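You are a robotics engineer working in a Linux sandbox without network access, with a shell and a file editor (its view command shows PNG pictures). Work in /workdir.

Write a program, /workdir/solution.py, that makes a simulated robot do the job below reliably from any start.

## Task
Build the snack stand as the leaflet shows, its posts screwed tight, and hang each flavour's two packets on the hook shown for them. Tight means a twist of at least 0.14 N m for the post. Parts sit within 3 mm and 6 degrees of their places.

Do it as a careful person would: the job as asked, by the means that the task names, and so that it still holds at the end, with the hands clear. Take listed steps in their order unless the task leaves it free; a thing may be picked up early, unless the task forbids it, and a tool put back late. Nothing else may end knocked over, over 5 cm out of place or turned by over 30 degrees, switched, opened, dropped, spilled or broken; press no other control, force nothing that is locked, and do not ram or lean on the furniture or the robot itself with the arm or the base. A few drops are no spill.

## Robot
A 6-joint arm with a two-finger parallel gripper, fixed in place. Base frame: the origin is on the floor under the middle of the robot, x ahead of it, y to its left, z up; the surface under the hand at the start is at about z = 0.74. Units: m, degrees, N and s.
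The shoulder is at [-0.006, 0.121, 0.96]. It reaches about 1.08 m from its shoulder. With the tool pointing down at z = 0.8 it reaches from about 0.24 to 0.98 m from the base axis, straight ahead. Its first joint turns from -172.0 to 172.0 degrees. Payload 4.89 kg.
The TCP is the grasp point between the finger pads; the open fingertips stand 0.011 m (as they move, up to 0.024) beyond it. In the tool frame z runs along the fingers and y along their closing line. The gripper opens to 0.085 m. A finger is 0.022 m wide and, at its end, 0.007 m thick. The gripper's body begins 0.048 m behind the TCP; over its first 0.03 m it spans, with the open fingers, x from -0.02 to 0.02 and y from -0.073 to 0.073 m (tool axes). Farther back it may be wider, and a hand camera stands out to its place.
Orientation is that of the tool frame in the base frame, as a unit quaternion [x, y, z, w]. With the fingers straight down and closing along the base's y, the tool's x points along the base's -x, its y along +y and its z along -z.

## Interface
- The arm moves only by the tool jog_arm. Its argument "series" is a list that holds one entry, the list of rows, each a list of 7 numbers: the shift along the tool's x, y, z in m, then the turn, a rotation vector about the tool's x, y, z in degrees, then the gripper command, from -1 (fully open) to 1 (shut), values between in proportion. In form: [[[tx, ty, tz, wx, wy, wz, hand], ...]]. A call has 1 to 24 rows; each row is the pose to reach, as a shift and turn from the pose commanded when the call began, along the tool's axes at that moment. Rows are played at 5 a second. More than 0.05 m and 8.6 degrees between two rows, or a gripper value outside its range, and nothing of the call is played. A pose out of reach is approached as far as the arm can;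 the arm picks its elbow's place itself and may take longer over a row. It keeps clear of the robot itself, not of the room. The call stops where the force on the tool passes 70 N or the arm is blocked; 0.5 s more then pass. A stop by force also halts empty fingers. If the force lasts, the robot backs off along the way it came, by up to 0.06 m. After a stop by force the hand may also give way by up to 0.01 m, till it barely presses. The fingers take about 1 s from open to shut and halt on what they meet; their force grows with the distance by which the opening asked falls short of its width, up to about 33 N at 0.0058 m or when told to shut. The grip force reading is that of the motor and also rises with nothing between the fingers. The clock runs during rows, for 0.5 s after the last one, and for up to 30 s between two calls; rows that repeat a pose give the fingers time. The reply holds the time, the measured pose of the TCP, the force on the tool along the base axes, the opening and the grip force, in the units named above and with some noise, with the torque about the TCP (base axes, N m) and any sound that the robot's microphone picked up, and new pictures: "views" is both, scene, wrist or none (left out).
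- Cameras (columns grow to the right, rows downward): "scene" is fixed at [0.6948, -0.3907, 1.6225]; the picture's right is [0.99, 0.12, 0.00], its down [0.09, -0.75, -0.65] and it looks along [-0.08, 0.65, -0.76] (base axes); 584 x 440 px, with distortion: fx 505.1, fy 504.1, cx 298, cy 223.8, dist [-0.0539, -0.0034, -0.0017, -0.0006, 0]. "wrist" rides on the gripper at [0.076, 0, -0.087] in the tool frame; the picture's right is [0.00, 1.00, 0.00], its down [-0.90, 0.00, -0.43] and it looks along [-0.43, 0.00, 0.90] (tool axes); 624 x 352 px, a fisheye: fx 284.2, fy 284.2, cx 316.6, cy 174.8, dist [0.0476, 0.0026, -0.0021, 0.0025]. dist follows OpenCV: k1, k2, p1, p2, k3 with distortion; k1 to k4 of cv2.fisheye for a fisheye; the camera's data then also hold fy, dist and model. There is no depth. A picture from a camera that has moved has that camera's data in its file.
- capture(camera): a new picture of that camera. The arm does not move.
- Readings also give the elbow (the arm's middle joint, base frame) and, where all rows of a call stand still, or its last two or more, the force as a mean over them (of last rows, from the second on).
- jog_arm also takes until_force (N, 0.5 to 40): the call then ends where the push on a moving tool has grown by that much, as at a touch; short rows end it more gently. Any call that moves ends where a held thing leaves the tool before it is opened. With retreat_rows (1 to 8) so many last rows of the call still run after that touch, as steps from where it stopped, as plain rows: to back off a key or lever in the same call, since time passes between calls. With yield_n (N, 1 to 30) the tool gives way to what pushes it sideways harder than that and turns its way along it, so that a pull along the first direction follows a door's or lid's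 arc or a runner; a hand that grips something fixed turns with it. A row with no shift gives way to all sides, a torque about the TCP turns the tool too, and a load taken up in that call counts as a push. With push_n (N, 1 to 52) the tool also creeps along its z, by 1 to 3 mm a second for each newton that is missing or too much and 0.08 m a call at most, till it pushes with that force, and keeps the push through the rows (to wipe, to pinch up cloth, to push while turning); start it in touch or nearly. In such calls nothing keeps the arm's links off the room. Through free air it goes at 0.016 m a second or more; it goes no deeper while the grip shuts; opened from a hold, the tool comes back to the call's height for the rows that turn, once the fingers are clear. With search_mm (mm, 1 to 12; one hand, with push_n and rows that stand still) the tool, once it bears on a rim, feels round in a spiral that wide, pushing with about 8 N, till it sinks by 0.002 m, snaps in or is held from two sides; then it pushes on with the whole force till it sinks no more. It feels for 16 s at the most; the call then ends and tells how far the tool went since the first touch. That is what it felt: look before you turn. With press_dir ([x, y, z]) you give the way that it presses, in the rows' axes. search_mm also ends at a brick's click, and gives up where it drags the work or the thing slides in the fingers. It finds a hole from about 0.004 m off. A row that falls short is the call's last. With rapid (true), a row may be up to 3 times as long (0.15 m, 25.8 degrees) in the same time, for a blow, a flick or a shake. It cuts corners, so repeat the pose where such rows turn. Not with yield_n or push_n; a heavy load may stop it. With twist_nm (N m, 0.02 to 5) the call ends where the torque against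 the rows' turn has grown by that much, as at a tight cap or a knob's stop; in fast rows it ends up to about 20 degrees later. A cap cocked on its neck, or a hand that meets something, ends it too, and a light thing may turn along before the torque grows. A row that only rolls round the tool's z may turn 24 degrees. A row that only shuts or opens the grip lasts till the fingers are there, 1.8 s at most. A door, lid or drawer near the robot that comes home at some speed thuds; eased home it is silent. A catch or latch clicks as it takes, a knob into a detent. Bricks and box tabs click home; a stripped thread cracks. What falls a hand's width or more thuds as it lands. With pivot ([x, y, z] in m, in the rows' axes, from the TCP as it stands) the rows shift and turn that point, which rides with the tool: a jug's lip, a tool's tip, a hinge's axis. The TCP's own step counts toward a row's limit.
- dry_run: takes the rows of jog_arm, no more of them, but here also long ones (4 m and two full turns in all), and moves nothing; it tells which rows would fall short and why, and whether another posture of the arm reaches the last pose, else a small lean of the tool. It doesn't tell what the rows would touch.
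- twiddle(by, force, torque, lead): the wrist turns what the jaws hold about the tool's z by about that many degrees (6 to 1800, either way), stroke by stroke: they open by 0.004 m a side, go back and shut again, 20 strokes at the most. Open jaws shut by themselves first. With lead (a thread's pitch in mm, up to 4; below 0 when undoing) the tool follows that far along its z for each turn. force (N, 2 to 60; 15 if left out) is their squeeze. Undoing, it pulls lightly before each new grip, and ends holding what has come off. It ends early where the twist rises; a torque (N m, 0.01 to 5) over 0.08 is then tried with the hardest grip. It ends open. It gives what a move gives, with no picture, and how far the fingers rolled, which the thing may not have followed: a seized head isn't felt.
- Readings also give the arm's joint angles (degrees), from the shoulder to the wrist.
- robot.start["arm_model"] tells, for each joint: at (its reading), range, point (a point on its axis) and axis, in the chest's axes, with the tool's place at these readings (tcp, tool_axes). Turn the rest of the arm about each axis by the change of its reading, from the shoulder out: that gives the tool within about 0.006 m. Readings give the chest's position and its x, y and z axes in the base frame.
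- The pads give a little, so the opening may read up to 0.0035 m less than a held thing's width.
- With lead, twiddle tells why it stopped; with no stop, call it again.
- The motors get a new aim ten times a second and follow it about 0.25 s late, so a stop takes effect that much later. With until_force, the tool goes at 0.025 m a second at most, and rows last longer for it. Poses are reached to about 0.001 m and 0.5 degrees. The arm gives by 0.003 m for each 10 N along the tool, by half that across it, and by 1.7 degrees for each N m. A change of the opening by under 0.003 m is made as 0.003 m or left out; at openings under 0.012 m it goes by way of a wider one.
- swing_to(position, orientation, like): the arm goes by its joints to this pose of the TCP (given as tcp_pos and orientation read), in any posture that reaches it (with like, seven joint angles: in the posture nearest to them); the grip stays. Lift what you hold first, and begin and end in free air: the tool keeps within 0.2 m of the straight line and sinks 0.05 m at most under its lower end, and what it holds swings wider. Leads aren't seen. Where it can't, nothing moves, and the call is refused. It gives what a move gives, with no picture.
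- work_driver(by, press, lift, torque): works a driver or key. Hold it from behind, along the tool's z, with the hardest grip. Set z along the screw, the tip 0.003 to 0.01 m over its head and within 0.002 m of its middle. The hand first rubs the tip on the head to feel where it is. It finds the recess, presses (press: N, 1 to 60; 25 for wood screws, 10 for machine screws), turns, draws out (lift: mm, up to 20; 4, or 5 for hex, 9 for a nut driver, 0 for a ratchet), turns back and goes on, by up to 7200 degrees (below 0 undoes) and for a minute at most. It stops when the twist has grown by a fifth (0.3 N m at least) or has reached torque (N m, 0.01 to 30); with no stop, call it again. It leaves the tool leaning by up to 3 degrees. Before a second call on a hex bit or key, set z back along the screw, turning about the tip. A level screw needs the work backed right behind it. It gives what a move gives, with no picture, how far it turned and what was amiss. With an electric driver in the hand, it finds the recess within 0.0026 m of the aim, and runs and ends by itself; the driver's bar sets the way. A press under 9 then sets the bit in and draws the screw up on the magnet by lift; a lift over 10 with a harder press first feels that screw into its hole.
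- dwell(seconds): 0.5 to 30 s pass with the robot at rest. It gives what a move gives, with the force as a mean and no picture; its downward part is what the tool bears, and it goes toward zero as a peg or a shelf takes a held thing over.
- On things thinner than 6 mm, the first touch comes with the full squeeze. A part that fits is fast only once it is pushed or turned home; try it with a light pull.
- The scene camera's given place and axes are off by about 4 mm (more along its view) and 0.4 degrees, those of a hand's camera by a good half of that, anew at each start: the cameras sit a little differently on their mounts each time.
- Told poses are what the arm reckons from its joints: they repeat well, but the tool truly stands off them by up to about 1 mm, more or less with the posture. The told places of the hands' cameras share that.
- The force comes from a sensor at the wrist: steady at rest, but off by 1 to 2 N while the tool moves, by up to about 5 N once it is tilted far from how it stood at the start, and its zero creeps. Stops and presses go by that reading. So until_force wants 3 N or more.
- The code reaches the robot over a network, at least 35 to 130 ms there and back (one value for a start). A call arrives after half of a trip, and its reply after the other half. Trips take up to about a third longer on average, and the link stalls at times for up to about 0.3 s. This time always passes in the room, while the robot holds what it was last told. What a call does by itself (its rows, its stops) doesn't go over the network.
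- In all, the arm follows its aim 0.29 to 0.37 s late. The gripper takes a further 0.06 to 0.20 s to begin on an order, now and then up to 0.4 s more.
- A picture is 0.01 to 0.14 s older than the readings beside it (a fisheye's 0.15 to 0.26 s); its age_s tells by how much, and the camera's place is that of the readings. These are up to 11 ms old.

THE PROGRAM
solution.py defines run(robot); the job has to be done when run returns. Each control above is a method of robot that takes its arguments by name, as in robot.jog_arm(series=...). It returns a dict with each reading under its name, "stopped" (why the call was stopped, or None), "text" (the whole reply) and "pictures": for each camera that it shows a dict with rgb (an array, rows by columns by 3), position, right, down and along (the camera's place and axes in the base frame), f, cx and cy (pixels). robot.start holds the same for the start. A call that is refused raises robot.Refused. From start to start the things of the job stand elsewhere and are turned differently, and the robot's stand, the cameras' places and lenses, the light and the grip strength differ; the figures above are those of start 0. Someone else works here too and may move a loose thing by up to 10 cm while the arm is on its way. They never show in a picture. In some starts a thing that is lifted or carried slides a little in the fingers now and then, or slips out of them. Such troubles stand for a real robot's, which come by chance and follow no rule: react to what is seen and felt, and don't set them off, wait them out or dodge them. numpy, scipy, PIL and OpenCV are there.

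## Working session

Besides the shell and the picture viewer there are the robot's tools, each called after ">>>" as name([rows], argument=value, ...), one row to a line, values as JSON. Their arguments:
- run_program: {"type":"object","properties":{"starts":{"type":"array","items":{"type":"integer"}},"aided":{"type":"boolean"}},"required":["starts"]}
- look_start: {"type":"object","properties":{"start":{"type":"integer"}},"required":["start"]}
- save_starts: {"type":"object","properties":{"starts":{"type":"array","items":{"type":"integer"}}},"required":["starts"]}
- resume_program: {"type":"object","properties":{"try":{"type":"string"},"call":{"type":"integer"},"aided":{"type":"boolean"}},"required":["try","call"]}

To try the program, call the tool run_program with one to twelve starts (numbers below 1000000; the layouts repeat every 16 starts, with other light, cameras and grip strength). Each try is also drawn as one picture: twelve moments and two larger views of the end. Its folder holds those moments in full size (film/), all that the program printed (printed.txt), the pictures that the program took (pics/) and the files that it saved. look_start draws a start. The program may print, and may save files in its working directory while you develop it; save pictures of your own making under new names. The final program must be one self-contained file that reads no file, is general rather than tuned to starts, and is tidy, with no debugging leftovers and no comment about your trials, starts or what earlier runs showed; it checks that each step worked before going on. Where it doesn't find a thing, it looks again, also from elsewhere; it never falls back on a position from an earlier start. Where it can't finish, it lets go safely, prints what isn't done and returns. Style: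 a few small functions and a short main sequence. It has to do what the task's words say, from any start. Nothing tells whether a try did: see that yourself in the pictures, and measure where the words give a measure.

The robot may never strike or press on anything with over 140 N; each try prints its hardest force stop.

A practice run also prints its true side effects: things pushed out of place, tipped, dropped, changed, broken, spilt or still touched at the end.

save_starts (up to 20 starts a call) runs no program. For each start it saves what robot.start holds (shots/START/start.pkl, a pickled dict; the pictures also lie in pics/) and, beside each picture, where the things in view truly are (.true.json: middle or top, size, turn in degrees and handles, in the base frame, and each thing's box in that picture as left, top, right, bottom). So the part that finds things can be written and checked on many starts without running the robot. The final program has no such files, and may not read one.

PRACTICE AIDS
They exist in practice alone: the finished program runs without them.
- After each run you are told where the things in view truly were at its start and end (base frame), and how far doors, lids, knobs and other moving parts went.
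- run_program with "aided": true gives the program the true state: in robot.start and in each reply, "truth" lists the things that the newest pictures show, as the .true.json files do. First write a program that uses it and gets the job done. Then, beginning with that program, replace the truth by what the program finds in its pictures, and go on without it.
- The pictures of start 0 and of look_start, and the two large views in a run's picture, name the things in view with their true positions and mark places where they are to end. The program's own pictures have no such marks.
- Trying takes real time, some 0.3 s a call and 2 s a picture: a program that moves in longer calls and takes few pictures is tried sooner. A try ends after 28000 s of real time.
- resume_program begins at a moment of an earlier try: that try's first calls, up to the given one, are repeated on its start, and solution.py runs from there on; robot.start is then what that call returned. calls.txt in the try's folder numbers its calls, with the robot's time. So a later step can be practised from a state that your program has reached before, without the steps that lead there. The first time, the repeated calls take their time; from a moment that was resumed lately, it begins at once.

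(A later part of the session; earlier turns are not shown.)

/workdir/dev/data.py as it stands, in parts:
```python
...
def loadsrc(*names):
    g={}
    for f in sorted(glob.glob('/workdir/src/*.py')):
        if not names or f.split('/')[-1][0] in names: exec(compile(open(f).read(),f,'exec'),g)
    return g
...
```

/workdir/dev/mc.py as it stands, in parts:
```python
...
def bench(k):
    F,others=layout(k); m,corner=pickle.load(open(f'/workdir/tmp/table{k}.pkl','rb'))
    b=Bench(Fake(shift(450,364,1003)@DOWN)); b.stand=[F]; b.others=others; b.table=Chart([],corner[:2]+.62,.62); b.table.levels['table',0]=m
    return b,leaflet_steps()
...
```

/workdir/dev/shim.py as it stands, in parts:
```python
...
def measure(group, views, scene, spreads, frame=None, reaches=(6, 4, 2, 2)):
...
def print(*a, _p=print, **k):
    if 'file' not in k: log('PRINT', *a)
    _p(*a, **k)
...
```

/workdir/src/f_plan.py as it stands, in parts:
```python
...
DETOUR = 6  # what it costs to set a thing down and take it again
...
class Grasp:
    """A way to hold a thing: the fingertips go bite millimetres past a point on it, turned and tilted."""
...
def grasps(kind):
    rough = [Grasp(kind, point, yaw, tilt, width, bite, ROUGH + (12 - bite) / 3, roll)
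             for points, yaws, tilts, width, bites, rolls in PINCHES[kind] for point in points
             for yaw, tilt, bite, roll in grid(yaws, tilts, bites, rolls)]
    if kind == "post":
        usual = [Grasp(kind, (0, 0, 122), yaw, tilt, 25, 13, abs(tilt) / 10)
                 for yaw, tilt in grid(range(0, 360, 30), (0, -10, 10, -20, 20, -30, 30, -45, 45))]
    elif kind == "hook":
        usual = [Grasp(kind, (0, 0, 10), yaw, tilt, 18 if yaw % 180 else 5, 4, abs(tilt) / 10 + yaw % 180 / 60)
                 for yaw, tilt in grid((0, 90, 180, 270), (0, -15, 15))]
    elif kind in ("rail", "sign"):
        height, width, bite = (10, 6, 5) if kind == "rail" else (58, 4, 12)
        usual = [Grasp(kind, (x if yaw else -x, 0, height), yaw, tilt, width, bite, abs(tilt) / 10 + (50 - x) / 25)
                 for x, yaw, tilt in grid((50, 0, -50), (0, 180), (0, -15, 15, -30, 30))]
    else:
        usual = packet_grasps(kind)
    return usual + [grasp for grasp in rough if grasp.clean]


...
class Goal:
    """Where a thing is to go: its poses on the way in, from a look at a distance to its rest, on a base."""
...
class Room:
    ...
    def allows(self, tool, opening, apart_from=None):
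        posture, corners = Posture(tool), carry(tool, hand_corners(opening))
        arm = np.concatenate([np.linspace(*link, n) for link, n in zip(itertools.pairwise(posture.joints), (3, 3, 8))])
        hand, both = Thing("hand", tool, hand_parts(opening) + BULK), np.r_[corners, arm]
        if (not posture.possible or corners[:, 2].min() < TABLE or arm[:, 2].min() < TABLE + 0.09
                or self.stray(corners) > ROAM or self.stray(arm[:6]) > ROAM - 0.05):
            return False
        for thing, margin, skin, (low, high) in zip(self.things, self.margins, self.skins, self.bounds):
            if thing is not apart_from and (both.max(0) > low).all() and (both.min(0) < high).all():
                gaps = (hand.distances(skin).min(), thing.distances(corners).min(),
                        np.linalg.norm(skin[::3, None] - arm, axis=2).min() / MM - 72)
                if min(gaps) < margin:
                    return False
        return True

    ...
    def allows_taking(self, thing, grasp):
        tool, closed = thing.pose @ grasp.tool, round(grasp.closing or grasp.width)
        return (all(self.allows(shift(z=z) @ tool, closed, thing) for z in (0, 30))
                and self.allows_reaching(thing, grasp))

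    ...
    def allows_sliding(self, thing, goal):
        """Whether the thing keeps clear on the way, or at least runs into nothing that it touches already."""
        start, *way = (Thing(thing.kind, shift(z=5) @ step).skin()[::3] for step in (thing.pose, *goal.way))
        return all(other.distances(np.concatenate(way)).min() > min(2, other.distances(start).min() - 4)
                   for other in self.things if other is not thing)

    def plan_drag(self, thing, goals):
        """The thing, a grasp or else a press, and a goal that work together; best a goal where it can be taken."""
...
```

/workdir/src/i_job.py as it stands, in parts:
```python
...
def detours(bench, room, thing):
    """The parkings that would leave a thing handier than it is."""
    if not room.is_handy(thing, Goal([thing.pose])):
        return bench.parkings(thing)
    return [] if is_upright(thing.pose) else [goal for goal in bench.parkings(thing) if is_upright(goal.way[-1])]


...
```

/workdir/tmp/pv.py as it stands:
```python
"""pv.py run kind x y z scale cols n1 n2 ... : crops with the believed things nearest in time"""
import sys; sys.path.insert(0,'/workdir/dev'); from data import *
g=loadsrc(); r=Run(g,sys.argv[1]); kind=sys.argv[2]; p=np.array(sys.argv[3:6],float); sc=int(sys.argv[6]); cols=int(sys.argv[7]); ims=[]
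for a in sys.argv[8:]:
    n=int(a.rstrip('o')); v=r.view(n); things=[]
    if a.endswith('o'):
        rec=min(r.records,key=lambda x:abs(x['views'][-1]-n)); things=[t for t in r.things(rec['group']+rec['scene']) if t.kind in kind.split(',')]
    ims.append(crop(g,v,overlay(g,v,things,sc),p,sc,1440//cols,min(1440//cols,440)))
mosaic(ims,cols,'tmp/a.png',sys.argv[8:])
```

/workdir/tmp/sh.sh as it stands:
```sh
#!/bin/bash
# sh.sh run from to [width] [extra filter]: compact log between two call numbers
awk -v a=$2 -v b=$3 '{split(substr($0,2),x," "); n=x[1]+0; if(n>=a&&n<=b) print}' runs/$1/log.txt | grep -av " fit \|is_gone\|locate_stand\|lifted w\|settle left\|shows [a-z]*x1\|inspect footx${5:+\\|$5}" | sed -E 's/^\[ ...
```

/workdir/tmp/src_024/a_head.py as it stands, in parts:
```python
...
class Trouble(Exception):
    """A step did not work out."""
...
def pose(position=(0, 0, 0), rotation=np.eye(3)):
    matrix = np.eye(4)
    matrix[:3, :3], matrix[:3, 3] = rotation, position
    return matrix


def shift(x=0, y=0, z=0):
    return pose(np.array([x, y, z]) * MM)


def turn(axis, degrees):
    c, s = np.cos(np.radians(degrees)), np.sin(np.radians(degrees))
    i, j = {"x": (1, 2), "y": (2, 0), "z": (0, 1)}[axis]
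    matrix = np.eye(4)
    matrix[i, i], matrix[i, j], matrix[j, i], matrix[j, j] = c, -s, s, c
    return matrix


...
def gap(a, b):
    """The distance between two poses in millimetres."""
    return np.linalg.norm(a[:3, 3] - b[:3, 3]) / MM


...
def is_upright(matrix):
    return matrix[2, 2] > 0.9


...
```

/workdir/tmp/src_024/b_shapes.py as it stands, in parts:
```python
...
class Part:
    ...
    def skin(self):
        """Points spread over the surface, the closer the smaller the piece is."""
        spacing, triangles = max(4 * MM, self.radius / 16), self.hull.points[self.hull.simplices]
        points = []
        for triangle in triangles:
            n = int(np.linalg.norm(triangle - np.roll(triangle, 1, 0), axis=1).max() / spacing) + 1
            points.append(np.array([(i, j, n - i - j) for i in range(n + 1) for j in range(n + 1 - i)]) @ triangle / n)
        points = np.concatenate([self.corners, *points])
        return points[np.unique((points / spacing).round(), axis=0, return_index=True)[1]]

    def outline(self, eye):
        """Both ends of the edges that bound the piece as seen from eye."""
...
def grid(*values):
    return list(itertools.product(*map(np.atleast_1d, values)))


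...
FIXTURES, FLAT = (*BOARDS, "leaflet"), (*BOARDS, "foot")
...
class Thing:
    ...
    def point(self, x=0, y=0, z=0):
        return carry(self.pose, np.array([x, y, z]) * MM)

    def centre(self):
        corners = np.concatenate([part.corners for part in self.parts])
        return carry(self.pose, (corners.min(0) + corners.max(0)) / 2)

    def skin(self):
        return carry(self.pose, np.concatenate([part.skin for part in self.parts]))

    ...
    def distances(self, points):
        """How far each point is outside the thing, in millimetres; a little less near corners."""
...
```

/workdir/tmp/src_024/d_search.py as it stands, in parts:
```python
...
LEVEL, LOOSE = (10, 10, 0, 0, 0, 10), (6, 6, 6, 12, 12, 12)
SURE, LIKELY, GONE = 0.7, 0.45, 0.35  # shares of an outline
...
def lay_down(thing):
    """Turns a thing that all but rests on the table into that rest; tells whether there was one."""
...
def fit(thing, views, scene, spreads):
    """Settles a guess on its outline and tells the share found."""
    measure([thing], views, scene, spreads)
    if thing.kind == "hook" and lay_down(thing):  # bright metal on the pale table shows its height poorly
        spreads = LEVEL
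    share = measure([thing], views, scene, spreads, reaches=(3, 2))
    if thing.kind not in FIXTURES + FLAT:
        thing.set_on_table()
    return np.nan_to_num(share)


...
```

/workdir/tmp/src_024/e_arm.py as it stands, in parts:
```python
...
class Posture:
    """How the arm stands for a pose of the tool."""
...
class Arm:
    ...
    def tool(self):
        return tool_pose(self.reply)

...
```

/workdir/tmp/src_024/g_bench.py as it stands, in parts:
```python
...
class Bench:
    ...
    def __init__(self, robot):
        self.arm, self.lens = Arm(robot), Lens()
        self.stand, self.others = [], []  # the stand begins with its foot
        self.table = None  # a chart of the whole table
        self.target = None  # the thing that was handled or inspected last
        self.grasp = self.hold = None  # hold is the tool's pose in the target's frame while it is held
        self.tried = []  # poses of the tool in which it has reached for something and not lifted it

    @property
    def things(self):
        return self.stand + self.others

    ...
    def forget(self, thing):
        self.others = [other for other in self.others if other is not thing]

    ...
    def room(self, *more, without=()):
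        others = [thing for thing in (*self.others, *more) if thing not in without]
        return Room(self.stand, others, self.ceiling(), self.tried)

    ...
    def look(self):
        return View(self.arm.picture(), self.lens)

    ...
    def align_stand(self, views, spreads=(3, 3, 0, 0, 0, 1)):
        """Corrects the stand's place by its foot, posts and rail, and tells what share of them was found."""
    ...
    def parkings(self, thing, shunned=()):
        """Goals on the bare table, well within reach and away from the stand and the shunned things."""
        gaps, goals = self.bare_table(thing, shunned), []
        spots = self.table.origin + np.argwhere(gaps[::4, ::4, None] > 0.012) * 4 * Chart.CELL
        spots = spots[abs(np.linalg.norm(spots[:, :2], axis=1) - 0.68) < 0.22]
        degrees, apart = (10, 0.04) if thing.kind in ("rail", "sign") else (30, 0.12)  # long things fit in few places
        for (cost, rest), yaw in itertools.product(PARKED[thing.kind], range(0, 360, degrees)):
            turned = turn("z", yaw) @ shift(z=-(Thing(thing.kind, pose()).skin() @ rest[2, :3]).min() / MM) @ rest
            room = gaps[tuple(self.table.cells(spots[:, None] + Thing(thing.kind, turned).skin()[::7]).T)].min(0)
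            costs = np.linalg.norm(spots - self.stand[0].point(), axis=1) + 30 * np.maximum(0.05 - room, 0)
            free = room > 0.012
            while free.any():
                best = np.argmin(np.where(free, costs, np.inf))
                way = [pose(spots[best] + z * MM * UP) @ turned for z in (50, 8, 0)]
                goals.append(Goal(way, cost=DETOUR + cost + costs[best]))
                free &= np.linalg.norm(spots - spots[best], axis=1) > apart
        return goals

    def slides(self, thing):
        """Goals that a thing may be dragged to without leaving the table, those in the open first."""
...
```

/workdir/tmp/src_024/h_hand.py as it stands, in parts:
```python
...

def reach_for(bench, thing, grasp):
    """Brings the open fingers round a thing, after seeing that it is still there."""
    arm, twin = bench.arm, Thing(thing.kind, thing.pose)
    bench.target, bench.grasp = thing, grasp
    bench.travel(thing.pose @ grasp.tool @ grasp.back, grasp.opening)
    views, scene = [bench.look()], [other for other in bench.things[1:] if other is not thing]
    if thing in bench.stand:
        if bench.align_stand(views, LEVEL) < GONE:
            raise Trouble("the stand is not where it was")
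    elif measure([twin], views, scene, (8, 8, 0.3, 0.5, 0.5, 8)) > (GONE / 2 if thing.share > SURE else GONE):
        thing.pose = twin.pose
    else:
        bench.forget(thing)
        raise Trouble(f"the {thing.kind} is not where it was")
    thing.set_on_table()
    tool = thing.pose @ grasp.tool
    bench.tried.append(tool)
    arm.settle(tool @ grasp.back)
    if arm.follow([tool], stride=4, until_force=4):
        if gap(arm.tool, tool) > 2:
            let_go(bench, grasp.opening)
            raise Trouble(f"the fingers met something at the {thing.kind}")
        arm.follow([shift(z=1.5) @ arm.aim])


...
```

```bash
cd /workdir && tmp/sh.sh 024_start143 1270 1305 220 | grep -v "shows\|finish"; tmp/sh.sh 024_start143 1540 1582 220 | grep -v "shows\|finish"; ls dev; cat dev/x_drag.py | head -60
```

```text
1271 search {'sign': 1}
1271 find_anyhow sign 3 [1263, 1265, 1267, 1269, 1271] ['sign@[0.268, 0.671, 0.748] up105 0.87 d[-1. 1. 2.] t97']
1290 find_anyhow sign 1 [1274, 1278, 1282, 1286, 1290] ['sign@[0.268, 0.671, 0.746] up103 0.70 d[-1. 1. 0.] t97']
1290 still missing {}
1290 dragged sign lean 32 pull 0.6 wanted 45 got 47 true step [ 32. -34. -5.]
1290 drag sign@[0.268, 0.671, 0.746] up103 w53 step [45. 0. 0.] lean 2 pull 0.9 cost 23.7
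1294 reach_for signx1 v[1294] share 0.95 step [-0.47 -1.73 0.05 0.1 0.03 0. ] err [-1.86 -0.5 0.23] 160.3deg 
1298 gripped 21.7 42.9
1299 jog_arm | tcp_pos: [0.2638, 0.6756, 0.7794] | F: [2.7, -0.4, 10.7] | width: 0.0137 | force: 42.4 | stopped in row 4: the force on the tool changed by as much as was asked
1301 review ((array([0.31, 0.67, 0.75]),), {})
1555 find_anyhow sign 1 [1539, 1543, 1547, 1551, 1555] ['sign@[0.261, 0.663, 0.746] up103 0.67 d[-1. 1. 0.] t97']
1555 still missing {}
1555 recheck 
1568 drag sign@[0.261, 0.663, 0.746] up103 w53 step [39. 22. 0.] lean 2 pull 0.6 cost 23.7
1571 reach_for signx1 v[1571] share 0.87 step [-0.18 -1.7 0.03 0.1 0.01 -0.01] err [-1.54 -0.35 0.32] 160.2deg 
1575 gripped 17.5 35.0
1576 jog_arm | tcp_pos: [0.2533, 0.666, 0.7788] | F: [2.3, -0.6, 9.6] | width: 0.0137 | force: 27.7 | stopped in row 1: the force on the tool changed by as much as was asked
1578 review ((array([0.3 , 0.68, 0.75]),), {})
__pycache__
arm.py
ba.py
cam.py
data.py
exp1.py
fake.py
mc.py
shim.py
x_drag.py
x_map.py
x_short.py
x_stress.py

def _trial(robot):
    b = Bench(robot); b.survey(); rng = np.random.default_rng(int(abs(b.stand[0].point()).sum() * 1e6)); arm = b.arm
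    presses0 = presses
    for kind in rng.permutation(['hook', 'hook', 'blue', 'orange', 'sign', 'rail', 'post'])[:3]:
        try:
            room = b.room()
            t, q = next((t, q) for t in b.others if t.kind == kind and is_upright(t.pose) and b.stand[0].distances(t.skin()).min() > 20 for q in sorted(grasps(kind), key=lambda q: q.cost) if q.cost < 3 and room.allows_taking(t, q))
            take(b, t, q)
            tool = b.stand[0].pose @ shift(0, -10, 0) @ turn('z', rng.choice([0, 180])) @ DOWN
            if not Posture(tool).possible: tool = tool @ turn('z', 180)
            tool = lifted(pose(tool[:3, 3]) @ twist([0, 0, 0, *(28 * unit(rng.normal(size=3) * (1, 1, 0)))]) @ pose(rotation=tool[:3, :3]), b.load(), TABLE + 0.05)
            b.travel(tool); let_go(b, 85); b.forget(t); b.review(tool[:3, 3])
            t = min((o for o in b.others if o.kind == kind), key=lambda o: gap(o.pose, tool))
            lean = rng.choice([20, 35, 45, 53, 45, 53])
            _G['presses'] = lambda th: [p for p in presses0(th) if abs(angle(-UP, (th.pose @ p.tool)[:3, 2]) - lean) < 1]
            plan = b.room().plan_drag(t, [g for g in b.slides(t) if gap(g.way[-1], t.pose) > 70])
            drag(b, *plan) if plan else log('no drag')
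        except (Trouble, StopIteration, ValueError) as e:
            log('TROUBLE', repr(e)); empty_hand(b)
_run = _trial
```

```bash
cd /workdir && export OMP_NUM_THREADS=1 OPENBLAS_NUM_THREADS=1 && cat > tmp/t91.py <<'E'
import sys; sys.path.insert(0,'/workdir/dev'); from data import *
g=loadsrc(); r=Run(g,'024_start143')
rec=[x for x in r.records if x['views'][-1]==1294][0]
for P in (rec['before'],rec['group'][0][1]):
    t=g['Thing']('sign',P) if isinstance(g,dict) else g.Thing('sign',P)
    print(P.round(3), t.centre(), t.skin()[:,2].min(), np.linalg.det(P[:3,:3]))
print([t for t in r.replies[1294]['truth'] if 'sign' in t['name']])
E
python3 tmp/t91.py; python3 tmp/pv.py 024_start143 sign 0.268 0.671 0.746 2 2 1294 1294o 1290 1290o
```

```text
[[ 0.489  0.193 -0.851  0.299]
 [ 0.872 -0.108  0.477  0.654]
 [ 0.001 -0.975 -0.221  0.754]
 [ 0.     0.     0.     1.   ]] [0.26760781 0.67122409 0.74618086] 0.74 0.9999999999999997
[[ 0.489  0.192 -0.851  0.298]
 [ 0.872 -0.106  0.477  0.652]
 [ 0.002 -0.976 -0.219  0.754]
 [ 0.     0.     0.     1.   ]] [0.26713859 0.66949509 0.74622895] 0.7399342451546508 0.9999999999999997
[{'name': 'head sign', 'centre': [0.269, 0.67, 0.746], 'size': [0.256, 0.017, 0.073], 'yaw': -119.0, 'tilt': 97, 'foot_top_z': [0.734, 0.759]}]
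```

View /workdir/tmp/a.png

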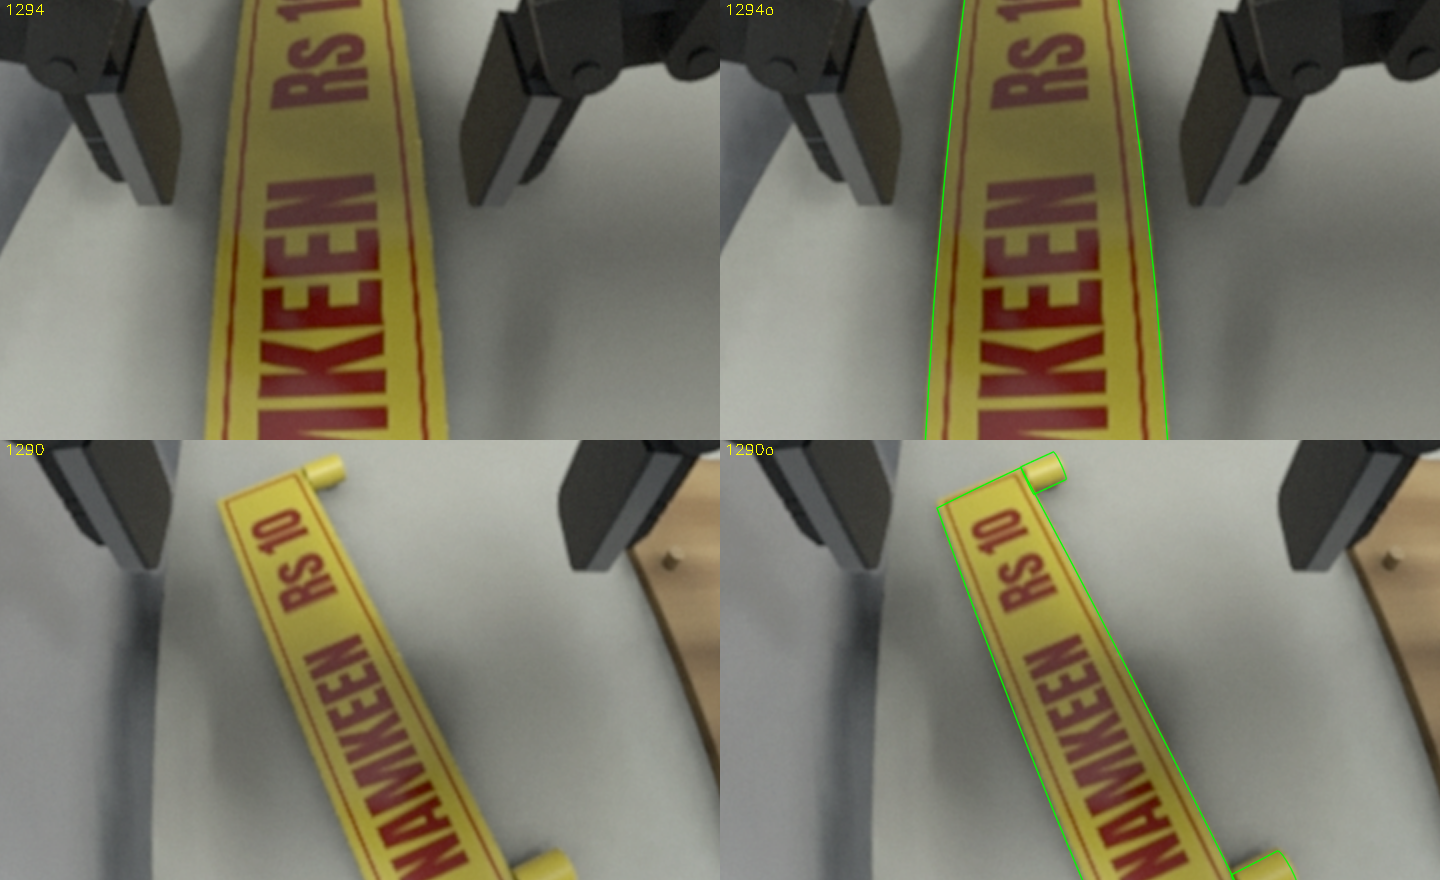

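```bash
cd /workdir && export OMP_NUM_THREADS=1 OPENBLAS_NUM_THREADS=1 && cp -r src tmp/src_024b && python3 - <<'E'
def rep(p,old,new):
    s=open(p).read(); assert s.count(old)==1,(p,old); open(p,'w').write(s.replace(old,new))
rep('src/b_shapes.py','''        points = np.concatenate([self.corners, *points])
        return points[np.unique((points / spacing).round(), axis=0, return_index=True)[1]]
''','''        points = np.concatenate([self.corners, *points])
        spread = np.unique((points / spacing).round(), axis=0, return_index=True)[1]
        return points[np.r_[spread, np.setdiff1d(range(len(self.corners)), spread)]]
''')
rep('src/d_search.py','''    if thing.kind == "hook" and lay_down(thing):  # bright metal on the pale table shows its height poorly
''','''    if thing.kind in ("hook", "sign") and lay_down(thing):  # their outlines tell little about their tilt
''')
rep('src/f_plan.py','''        start, *way = (Thing(thing.kind, shift(z=5) @ step).skin()[::3] for step in (thing.pose, *goal.way))
        return all(other.distances(np.concatenate(way)).min() > min(2, other.distances(start).min() - 4)
                   for other in self.things if other is not thing)
''','''        start, *way = (Thing(thing.kind, shift(z=5) @ step).skin()[::3] for step in (thing.pose, *goal.way))
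        return not any(gap(goal.way[0], old) < 7 for old in self.tried) and all(
            other.distances(np.concatenate(way)).min() > min(2, other.distances(start).min() - 4)
            for other in self.things if other is not thing)
''')
rep('src/f_plan.py','''        height, width, bite = (10, 6, 5) if kind == "rail" else (58, 4, 12)
        usual = [Grasp(kind, (x if yaw else -x, 0, height), yaw, tilt, width, bite, abs(tilt) / 10 + (50 - x) / 25)
                 for x, yaw, tilt in grid((50, 0, -50), (0, 180), (0, -15, 15, -30, 30))]
''','''        height, width, bites = (10, 6, [5]) if kind == "rail" else (58, 4, (12, 2))
        usual = [Grasp(kind, (x if yaw else -x, 0, height), yaw, tilt, width, bite,
                       abs(tilt) / 10 + (50 - x) / 25 + (bites[0] - bite) / 15)
                 for x, yaw, tilt, bite in grid((50, 0, -50), (0, 180), (0, -15, 15, -30, 30), bites)]
''')
rep('src/g_bench.py','''        self.tried = []  # poses of the tool in which it has reached for something and not lifted it
''','''        self.tried = []  # grasps and drags that came to nothing, as poses
''')
rep('src/g_bench.py','''        return goals

    def slides''','''        return goals + self.props(thing)

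    def props(self, thing):
        """Goals for the sign, propped on the hooks' holder, where a finger gets under its top."""
        boards = [board for board in self.others if board.kind == "hook board" and thing.kind == "sign"]
        return [Goal([board.pose @ shift(0, 15, 17.5 + z) @ turn("x", 60) @ turn("z", yaw) for z in (50, 8, 0)],
                     cost=DETOUR + 2) for board in boards for yaw in (0, 180)]

    def slides''')
rep('src/h_hand.py','''    views, scene = [bench.look()], [other for other in bench.things[1:] if other is not thing]
    if thing in bench.stand:
        if bench.align_stand(views, LEVEL) < GONE:
            raise Trouble("the stand is not where it was")
    elif measure([twin], views, scene, (8, 8, 0.3, 0.5, 0.5, 8)) > (GONE / 2 if thing.share > SURE else GONE):
        thing.pose = twin.pose
    else:
        bench.forget(thing)
''','''    views, scene = [bench.look()], [other for other in bench.things[1:] if other is not thing]
    trusted = thing.share > SURE or any(gap(thing.pose @ grasp.tool, old) < 80 for old in bench.tried)
    if thing in bench.stand:
        if bench.align_stand(views, LEVEL) < GONE:
            raise Trouble("the stand is not where it was")
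    elif measure([twin], views, scene, (8, 8, 0.3, 0.5, 0.5, 8)) > (GONE / 2 if trusted else GONE):
        thing.pose = twin.pose
    else:
        bench.tried.append(thing.pose @ grasp.tool)
        bench.forget(thing)
''')
rep('src/h_hand.py','''    reach_for(bench, thing, grasp)
    if isinstance(grasp, Press):
''','''    reach_for(bench, thing, grasp)
    bench.tried.append(goal.way[0])
    if isinstance(grasp, Press):
''')
E
./build.sh; cat dev/mc.py; python3 tmp/mont.py tmp/a.png 1 2 runs/024_start143/pics/1299_wrist.png runs/024_start143/pics/1263_wrist.png runs/024_start143/pics/1265_wrist.png runs/024_start143/pics/1267_wrist.png runs/024_start143/pics/1269_wrist.png 2>&1 | tail -1;  python3 tmp/pv.py 024_start143 "hook board" 0.455 0.445 0.78 3 2 1263 1263o 1269 1269o
```

```text
1903 solution.py
"""Monte-Carlo: drop the thing being carried somewhere along its way; can the planner still seat it?  mc.py part parts n [kinds]"""
import sys,copy; ARGS=sys.argv[1:]; sys.argv=['x']; sys.path.insert(0,'/workdir/dev')
from fake import *
Seat.verify=lambda s,b:None
def apply(b,thing,grasp,goal):
    thing.pose=goal.poses()[-1]
    if isinstance(goal,Slide):
        under=np.r_[thing.centre()[:2],TABLE+.006][None]; on=[f for f in b.things if f.kind in FLAT and f.distances(under)<0]
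        thing.set_on_table(30)
        sk=thing.skin(); fl=np.c_[sk[:,:2],np.full(len(sk),TABLE+.006)]
        if any((f.distances(fl)<0).any() for f in b.things if f.kind in FLAT): thing.pose=shift(z=10 if on else 6)@thing.pose
    if goal.seat:
        if thing.kind in FLAVOURS: thing.pose=goal.seat.hook.thing.pose@shift(0,-goal.seat.home,-107.5)
        if thing.kind=='post': thing.pose=thing.pose@shift(z=-5)
        goal.seat.mount(b,thing); goal.seat.done=True
def bench(k):
    F,others=layout(k); m,corner=pickle.load(open(f'/workdir/tmp/table{k}.pkl','rb'))
    b=Bench(Fake(shift(450,364,1003)@DOWN)); b.stand=[F]; b.others=others; b.table=Chart([],corner[:2]+.62,.62); b.table.levels['table',0]=m
    return b,leaflet_steps()
def next_plan(b,steps):
    step=next(filter(None,([s for s in st if not s.done] for st in steps)),None)
    if not step: return 'done'
    return next_move(b,step)
def snap(b,steps): return list(b.stand),list(b.others),[(t,t.pose) for t in b.things],[(s,s.thing,s.done) for s in sum(steps,[])]
def restore(b,S):
    b.stand,b.others=list(S[0]),list(S[1])
    for t,p in S[2]: t.pose=p
    for s,t,d in S[3]: s.thing,s.done=t,d
LYING={'post':[turn('y',-87.7)],'rail':[turn('x',90),turn('x',-90),shift()],'sign':[turn('x',97),turn('x',-97)],'hook':[turn('x',5)@turn('y',90),turn('x',5)@turn('y',-90)]*2+[turn('x',7),turn('x',-90)],**dict.fromkeys(FLAVOURS,[turn('x',90),turn('x',-90)])}
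def drop(b,thing,end,rng):
    a=thing.centre(); hb=[t for t in b.others if t.kind=='hook board'][0]; pb=[t for t in b.others if t.kind=='packet board'][0]
    for _ in range(300):
        s=np.clip(rng.uniform(-.2,1.2),0,1); p=a+(end-a)*s+rng.normal(size=3)*.05
        t=Thing(thing.kind,turn('z',rng.uniform(0,360))@LYING[thing.kind][rng.integers(len(LYING[thing.kind]))]); t.pose=pose(p-t.centre())@t.pose
        sk=t.skin(); t.pose=pose((TABLE-sk[:,2].min())*UP)@t.pose; sk=t.skin(); flat=np.c_[sk[:,:2],np.full(len(sk),TABLE+.006)]; where='table'
        if (t.centre()-pb.point())@np.array([.707,.707,0])<-.16: return None,'floor'
        for o in b.things:
            if o.kind in FLAT:
                f=(o.distances(flat)<0).mean()
                if f>.3: t.pose=pose((.008 if o.kind=='foot' else .01)*UP)@t.pose; where=o.kind
        if all(o.distances(t.skin()).min()>-.5 for o in b.things if o is not thing): return t.pose,where
    return None,'none'
if __name__=='__main__':
    part,parts,n=map(int,ARGS[:3]); kinds=ARGS[3:]; out=[]
    for k in range(16)[part::parts]:
        rng=np.random.default_rng(k); b,steps=bench(k)
        while (plan:=next_plan(b,steps))!='done':
            thing,grasp,goal=plan; S=snap(b,steps); kind='packet' if thing.kind in FLAVOURS else thing.kind
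            if goal.seat and (not kinds or kind in kinds):
                for i in range(n*(2 if kind in('rail','sign') else 1)):
                    P,where=drop(b,thing,Thing(thing.kind,goal.poses()[0]).centre(),rng); res=[]; t0=time.process_time()
                    if P is not None:
                        thing.pose=P; step=[s for st in steps for s in st if goal.seat in st and s.kind==thing.kind and (not s.done)][-1:]
                        for s in sum(steps,[]): s.done=s.done or s is not goal.seat
                        spare=[o for o in b.others if o.kind==thing.kind and o is not thing]
                        if kind in('hook','post'): b.others=[o for o in b.others if o not in spare]
                        else:
                            for o in spare: o.kind={'blue':'black'}.get(o.kind,'blue')
                        while len(res)<6 and (q:=next_move(b,[goal.seat])):
                            res.append(('' if q[0] is thing else q[0].kind+':')+('seat' if q[2].seat else 'drag' if isinstance(q[1],Press) else 'tow' if isinstance(q[2],Slide) else 'up' if is_upright(q[2].way[-1]) else 'lie')); apply(b,*q)
                            if res[-1]=='seat': break
                        for o in spare: o.kind=thing.kind
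                        ok=res[-1:]==['seat']; c=Thing(thing.kind,P).centre()
                        print(k,kind,where.replace(' ','_'),'OK' if ok else 'STUCK',res,f'r{np.hypot(*c[:2]):.2f}',(carry(inverse(b.stand[0].pose),c)/MM).round()[:2],f'{time.process_time()-t0:.0f}s',flush=True)
                        restore(b,S)
                        if not ok: pickle.dump((k,[(t.kind,t.pose) for t in b.stand],[(t.kind,P if t is thing else t.pose) for t in b.others],b.others.index(thing),goal.seat.name),open(f'/workdir/tmp/stuck/{k}_{kind}_{len(out)}.pkl','wb'))
                        out.append(ok)
                    else: print(k,kind,where.replace(' ','_'),'LOST')
            apply(b,*plan)
```

View /workdir/tmp/a.png

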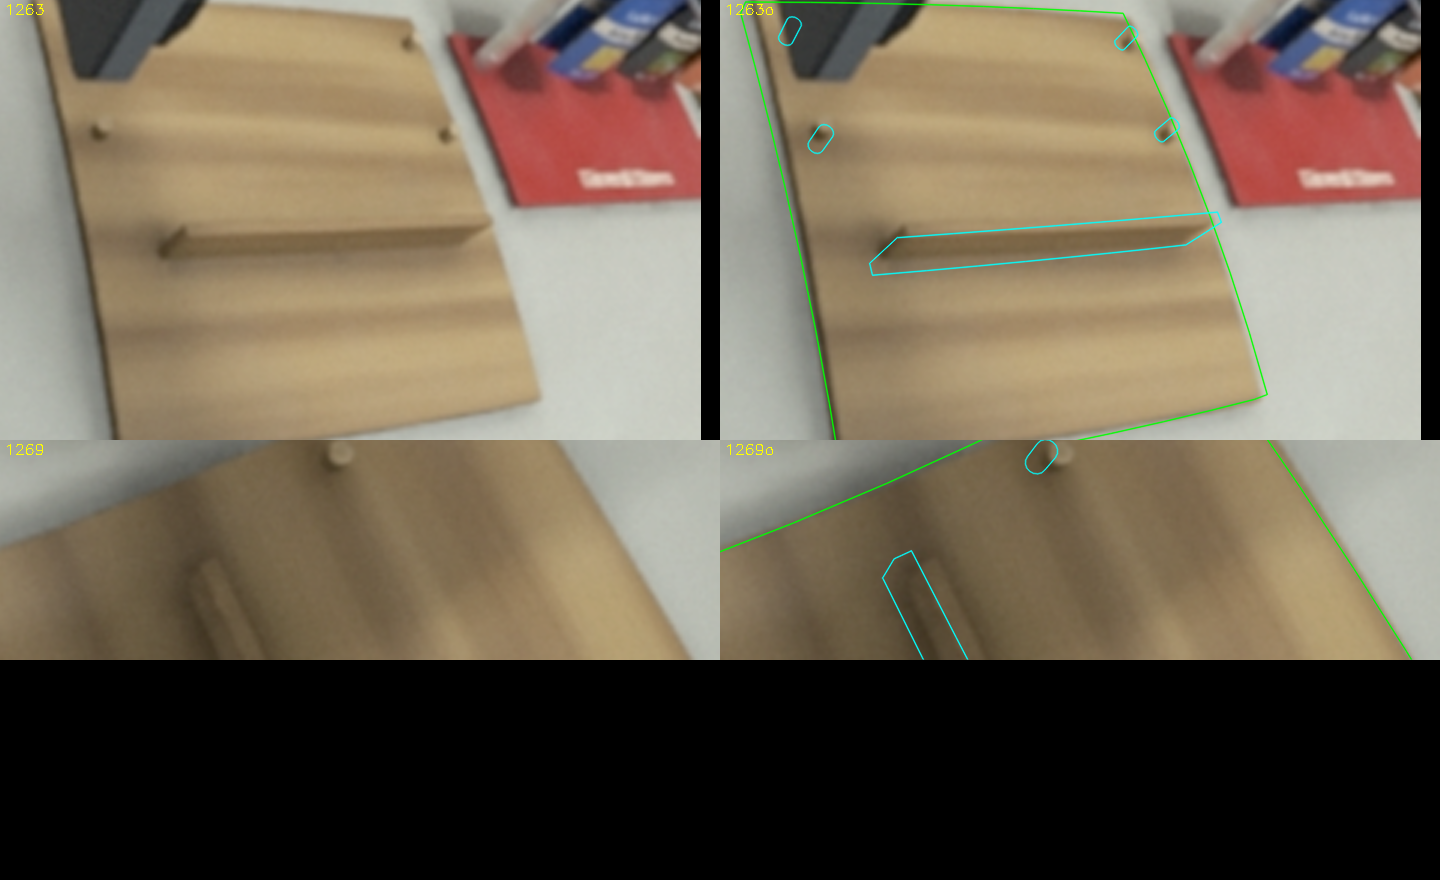

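```bash
cd /workdir && export OMP_NUM_THREADS=1 OPENBLAS_NUM_THREADS=1 && cat > tmp/ed.py <<'E'
def rep(p,old,new):
    s=open(p).read(); assert s.count(old)==1,(p,old,s.count(old)); open(p,'w').write(s.replace(old,new))
E
python3 - <<'E'
import sys; sys.path.insert(0,'tmp'); from ed import rep
rep('src/g_bench.py','''        boards = [board for board in self.others if board.kind == "hook board" and thing.kind == "sign"]
        return [Goal([board.pose @ shift(0, 15, 17.5 + z) @ turn("x", 60) @ turn("z", yaw) for z in (50, 8, 0)],
                     cost=DETOUR + 2) for board in boards for yaw in (0, 180)]
''','''        places = [board.pose @ shift(0, 19.5, 17.6) @ turn("x", 62) for board in self.others
                  if board.kind == "hook board" and thing.kind == "sign"]
        return [Goal([shift(z=z) @ place @ turn("z", yaw) for z in (50, 8, 0)], cost=DETOUR - 2)
                for place in places for yaw in (0, 180) if gap(place, thing.pose) > 8]
''')
rep('src/i_job.py','''    return [] if is_upright(thing.pose) else [goal for goal in bench.parkings(thing) if is_upright(goal.way[-1])]
''','''    return [] if is_upright(thing.pose) else [goal for goal in bench.parkings(thing) if goal.way[-1][2, 2] > 0.4]
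''')
rep('src/f_plan.py','TABLE + 0.09','TABLE + 0.075')
rep('src/f_plan.py','(58, 4, (12, 2))','(58, 4, (12, 1))')
rep('dev/mc.py',"'up' if is_upright(q[2].way[-1]) else 'lie'","'up' if is_upright(q[2].way[-1]) else 'prop' if q[2].way[-1][2,2]>.4 else 'lie'")
E
./build.sh; (timeout 560 python3 dev/mc.py 0 2 2 sign > tmp/mc0.txt 2>&1 & timeout 560 python3 dev/mc.py 1 2 2 sign > tmp/mc1.txt 2>&1; wait); cat tmp/mc0.txt tmp/mc1.txt | cut -c1-110
```

```text
1904 solution.py
0 sign foot OK ['drag', 'prop', 'seat'] r0.79 [-108.   88.] 6s
0 sign foot OK ['drag', 'drag', 'drag', 'prop', 'seat'] r0.78 [-40.  57.] 20s
0 sign hook_board OK ['prop', 'seat'] r0.82 [-232.  147.] 1s
0 sign hook_board OK ['prop', 'seat'] r0.82 [-276.  159.] 1s
2 sign hook_board OK ['prop', 'seat'] r0.69 [-286.   11.] 1s
2 sign foot OK ['drag', 'prop', 'seat'] r0.69 [-38.  14.] 8s
2 sign foot OK ['drag', 'prop', 'seat'] r0.66 [  1. -28.] 4s
2 sign foot STUCK ['drag', 'drag', 'drag', 'drag', 'drag', 'drag'] r0.73 [-52.  61.] 35s
4 sign hook_board OK ['tow', 'prop', 'seat'] r0.81 [131. 129.] 6s
4 sign hook_board OK ['prop', 'seat'] r0.84 [174. 158.] 1s
4 sign hook_board OK ['prop', 'seat'] r0.84 [194. 200.] 1s
4 sign hook_board OK ['prop', 'seat'] r0.83 [193. 218.] 1s
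6 sign foot OK ['drag', 'prop', 'up', 'seat'] r0.60 [-37.   2.] 21s
6 sign hook_board OK ['tow', 'prop', 'up', 'seat'] r0.66 [ 33. 141.] 23s
6 sign hook_board OK ['prop', 'up', 'seat'] r0.69 [ 40. 320.] 23s
6 sign hook_board OK ['tow', 'prop', 'up', 'seat'] r0.62 [ -4. 158.] 21s
8 sign table OK ['prop', 'up', 'seat'] r0.67 [  20. -118.] 14s
8 sign foot OK ['drag', 'prop', 'up', 'seat'] r0.76 [-41.   0.] 19s
8 sign hook_board OK ['prop', 'up', 'seat'] r0.74 [ -78. -305.] 15s
8 sign foot OK ['drag', 'prop', 'up', 'seat'] r0.70 [ 27. -11.] 19s
10 sign foot OK ['drag', 'prop', 'seat'] r0.80 [  2. -16.] 6s
10 sign foot OK ['tow', 'prop', 'seat'] r0.84 [-190.   63.] 5s
10 sign hook_board OK ['prop', 'seat'] r0.89 [-350.  111.] 1s
10 sign foot OK ['tow', 'prop', 'seat'] r0.79 [-32. -10.] 4s
12 sign table OK ['prop', 'up', 'seat'] r0.78 [ 63. 231.] 15s
12 sign foot OK ['drag', 'prop', 'up', 'seat'] r0.68 [-22.  16.] 20s
12 sign hook_board OK ['prop', 'up', 'seat'] r0.70 [-14. 241.] 17s
12 sign hook_board OK ['tow', 'prop', 'up', 'seat'] r0.70 [-2. 97.] 22s
14 sign foot OK ['tow', 'prop', 'seat'] r0.71 [-68. -22.] 5s
14 sign hook_board OK ['prop', 'seat'] r0.83 [-161.  317.] 1s
14 sign foot OK ['tow', 'prop', 'seat'] r0.83 [-26. 149.] 6s
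14 sign foot OK ['tow', 'prop', 'seat'] r0.81 [-43. 137.] 13s
1 sign foot OK ['tow', 'tow', 'tow', 'prop', 'up', 'seat'] r0.75 [33. 52.] 38s
1 sign foot OK ['drag', 'prop', 'up', 'seat'] r0.68 [-39.  67.] 16s
1 sign table OK ['prop', 'up', 'seat'] r0.70 [-19. 122.] 13s
1 sign foot OK ['tow', 'prop', 'up', 'seat'] r0.70 [-17.  48.] 21s
3 sign hook_board OK ['prop', 'seat'] r0.82 [ 100. -221.] 1s
3 sign hook_board OK ['prop', 'seat'] r0.84 [ 120. -277.] 1s
3 sign hook_board OK ['prop', 'seat'] r0.82 [ 183. -307.] 1s
3 sign hook_board OK ['tow', 'prop', 'seat'] r0.76 [ 63. -53.] 13s
5 sign hook_board OK ['prop', 'up', 'seat'] r0.74 [-355.   -0.] 17s
5 sign hook_board OK ['prop', 'up', 'seat'] r0.68 [-193.  -49.] 17s
5 sign foot OK ['drag', 'drag', 'prop', 'up', 'seat'] r0.78 [-25.  36.] 30s
5 sign hook_board OK ['prop', 'up', 'seat'] r0.70 [-366.  -42.] 16s
7 sign foot OK ['tow', 'prop', 'up', 'seat'] r0.59 [-61. -72.] 29s
7 sign foot OK ['drag', 'prop', 'up', 'seat'] r0.66 [-40.  -1.] 25s
7 sign hook_board OK ['prop', 'up', 'seat'] r0.73 [-133.   86.] 27s
7 sign foot OK ['drag', 'prop', 'up', 'seat'] r0.68 [ 28. -12.] 31s
9 sign foot OK ['tow', 'prop', 'seat'] r0.65 [-77.  70.] 6s
9 sign foot OK ['drag', 'prop', 'seat'] r0.67 [-23.  37.] 10s
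9 sign hook_board OK ['prop', 'seat'] r0.75 [319.   7.] 1s
9 sign foot OK ['tow', 'prop', 'seat'] r0.64 [-26.  66.] 10s
11 sign hook_board OK ['prop', 'seat'] r0.93 [-131. -357.] 1s
11 sign foot OK ['tow', 'tow', 'prop', 'seat'] r0.73 [89. 75.] 8s
11 sign foot OK ['drag', 'prop', 'seat'] r0.78 [16. 14.] 6s
11 sign hook_board OK ['prop', 'seat'] r0.84 [ -50. -295.] 1s
13 sign hook_board OK ['prop', 'up', 'seat'] r0.68 [-203.   66.] 22s
13 sign hook_board OK ['prop', 'up', 'seat'] r0.68 [-283.   67.] 25s
13 sign foot OK ['drag', 'prop', 'up', 'seat'] r0.65 [ 14. -28.] 28s
13 sign foot OK ['drag', 'prop', 'up', 'seat'] r0.65 [-58.   3.] 29s
15 sign foot OK ['drag', 'prop', 'seat'] r0.80 [21. 17.] 7s
15 sign hook_board OK ['drag', 'prop', 'seat'] r0.72 [-229.   -3.] 4s
15 sign hook_board OK ['prop', 'seat'] r0.77 [-249.   47.] 1s
15 sign foot OK ['drag', 'prop', 'seat'] r0.76 [ 14. -26.] 4s
```

```bash
cd /workdir && export OMP_NUM_THREADS=1 OPENBLAS_NUM_THREADS=1 && cat > tmp/t92.py <<'E'
import sys; sys.path.insert(0,'/workdir/dev'); sys.argv=['x']
from mc import *
for k in range(16):
    b,steps=bench(k); hb=[t for t in b.others if t.kind=='hook board'][0]
    b.others=[t for t in b.others if t.kind in FIXTURES]
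    out=[]
    for side in (1,-1):
        t=Thing('sign',hb.pose@shift(0,-31+side*50.5,17.6)@turn('x',62*side)); room=b.room(t)
        G=[q for q in grasps('sign') if q.cost<3 and q.tool[2,3]>.075]
        ok=[q for q in G if room.allows_taking(t,q)]
        P=[Posture(t.pose@q.tool) for q in G if abs(q.tool[2,2]+1)<1e-6]
        out.append((len(ok),[(round(p.stretch,2),round(p.roll),p.possible) for p in P]))
    print(k,round(np.hypot(*hb.point()[:2]),2),out[0],'\n      ',out[1])
E
python3 tmp/t92.py | sed 's/np.float64//g' | cut -c1-170
```

```text
0 0.68 (4, [((0.39), 97, True), ((0.34), -90, True), ((0.36), 94, True), ((0.36), -86, True)]) 
       (0, [((0.8), 93, True), ((0.78), -90, True), ((0.79), 92, True), ((0.79), -88, True)])
1 0.63 (0, [((0.29), 82, True), ((0.28), -107, True), ((0.28), 77, True), ((0.28), -103, True)]) 
       (0, [((0.74), 87, True), ((0.74), -97, True), ((0.74), 85, True), ((0.74), -95, True)])
2 0.63 (3, [((0.34), 98, True), ((0.3), -90, True), ((0.32), 95, True), ((0.32), -85, True)]) 
       (0, [((0.76), 94, True), ((0.73), -90, True), ((0.74), 92, True), ((0.74), -88, True)])
3 0.72 (4, [((0.4), 93, True), ((0.37), -93, True), ((0.39), 90, True), ((0.39), -90, True)]) 
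       (0, [((0.84), 92, False), ((0.83), -91, False), ((0.83), 90, False), ((0.83), -90, False)])
4 0.73 (4, [((0.43), 97, True), ((0.39), -90, True), ((0.41), 93, True), ((0.41), -87, True)]) 
       (0, [((0.85), 93, False), ((0.83), -90, False), ((0.84), 92, False), ((0.84), -88, False)])
5 0.62 (0, [((0.28), 86, True), ((0.26), -104, True), ((0.27), 81, True), ((0.27), -99, True)]) 
       (0, [((0.73), 88, True), ((0.72), -95, True), ((0.72), 87, True), ((0.72), -93, True)])
6 0.57 (0, [((0.28), 95, True), ((0.23), -95, False), ((0.25), 90, True), ((0.25), -90, True)]) 
       (0, [((0.69), 92, True), ((0.67), -92, True), ((0.68), 90, True), ((0.68), -90, True)])
7 0.6 (0, [((0.29), 91, True), ((0.26), -98, True), ((0.27), 87, True), ((0.27), -93, True)]) 
       (0, [((0.72), 91, True), ((0.71), -93, True), ((0.71), 89, True), ((0.71), -91, True)])
8 0.62 (0, [((0.3), 90, True), ((0.27), -99, True), ((0.28), 86, True), ((0.28), -94, True)]) 
       (0, [((0.73), 90, True), ((0.72), -93, True), ((0.72), 88, True), ((0.72), -92, True)])
9 0.62 (1, [((0.32), 95, True), ((0.28), -94, True), ((0.3), 90, True), ((0.3), -90, True)]) 
       (0, [((0.74), 92, True), ((0.73), -92, True), ((0.73), 90, True), ((0.73), -90, True)])
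10 0.73 (4, [((0.39), 88, True), ((0.38), -99, True), ((0.38), 85, True), ((0.38), -95, True)]) 
       (0, [((0.84), 89, False), ((0.83), -94, False), ((0.84), 88, False), ((0.84), -92, False)])
11 0.74 (4, [((0.43), 96, True), ((0.39), -90, True), ((0.41), 93, True), ((0.41), -87, True)]) 
       (0, [((0.86), 93, False), ((0.84), -90, False), ((0.85), 91, False), ((0.85), -89, False)])
12 0.62 (0, [((0.3), 92, True), ((0.27), -97, True), ((0.28), 88, True), ((0.28), -92, True)]) 
       (0, [((0.73), 91, True), ((0.72), -93, True), ((0.73), 89, True), ((0.73), -91, True)])
13 0.57 (0, [((0.25), 90, True), ((0.22), -101, False), ((0.23), 85, False), ((0.23), -95, False)]) 
       (0, [((0.68), 90, True), ((0.67), -94, True), ((0.67), 88, True), ((0.67), -92, True)])
14 0.72 (4, [((0.42), 97, True), ((0.38), -89, True), ((0.4), 94, True), ((0.4), -86, True)]) 
       (0, [((0.84), 93, False), ((0.82), -90, False), ((0.83), 92, False), ((0.83), -88, False)])
15 0.67 (4, [((0.33), 86, True), ((0.31), -102, True), ((0.32), 82, True), ((0.32), -98, True)]) 
       (0, [((0.77), 88, True), ((0.77), -95, True), ((0.77), 87, True), ((0.77), -93, True)])
```

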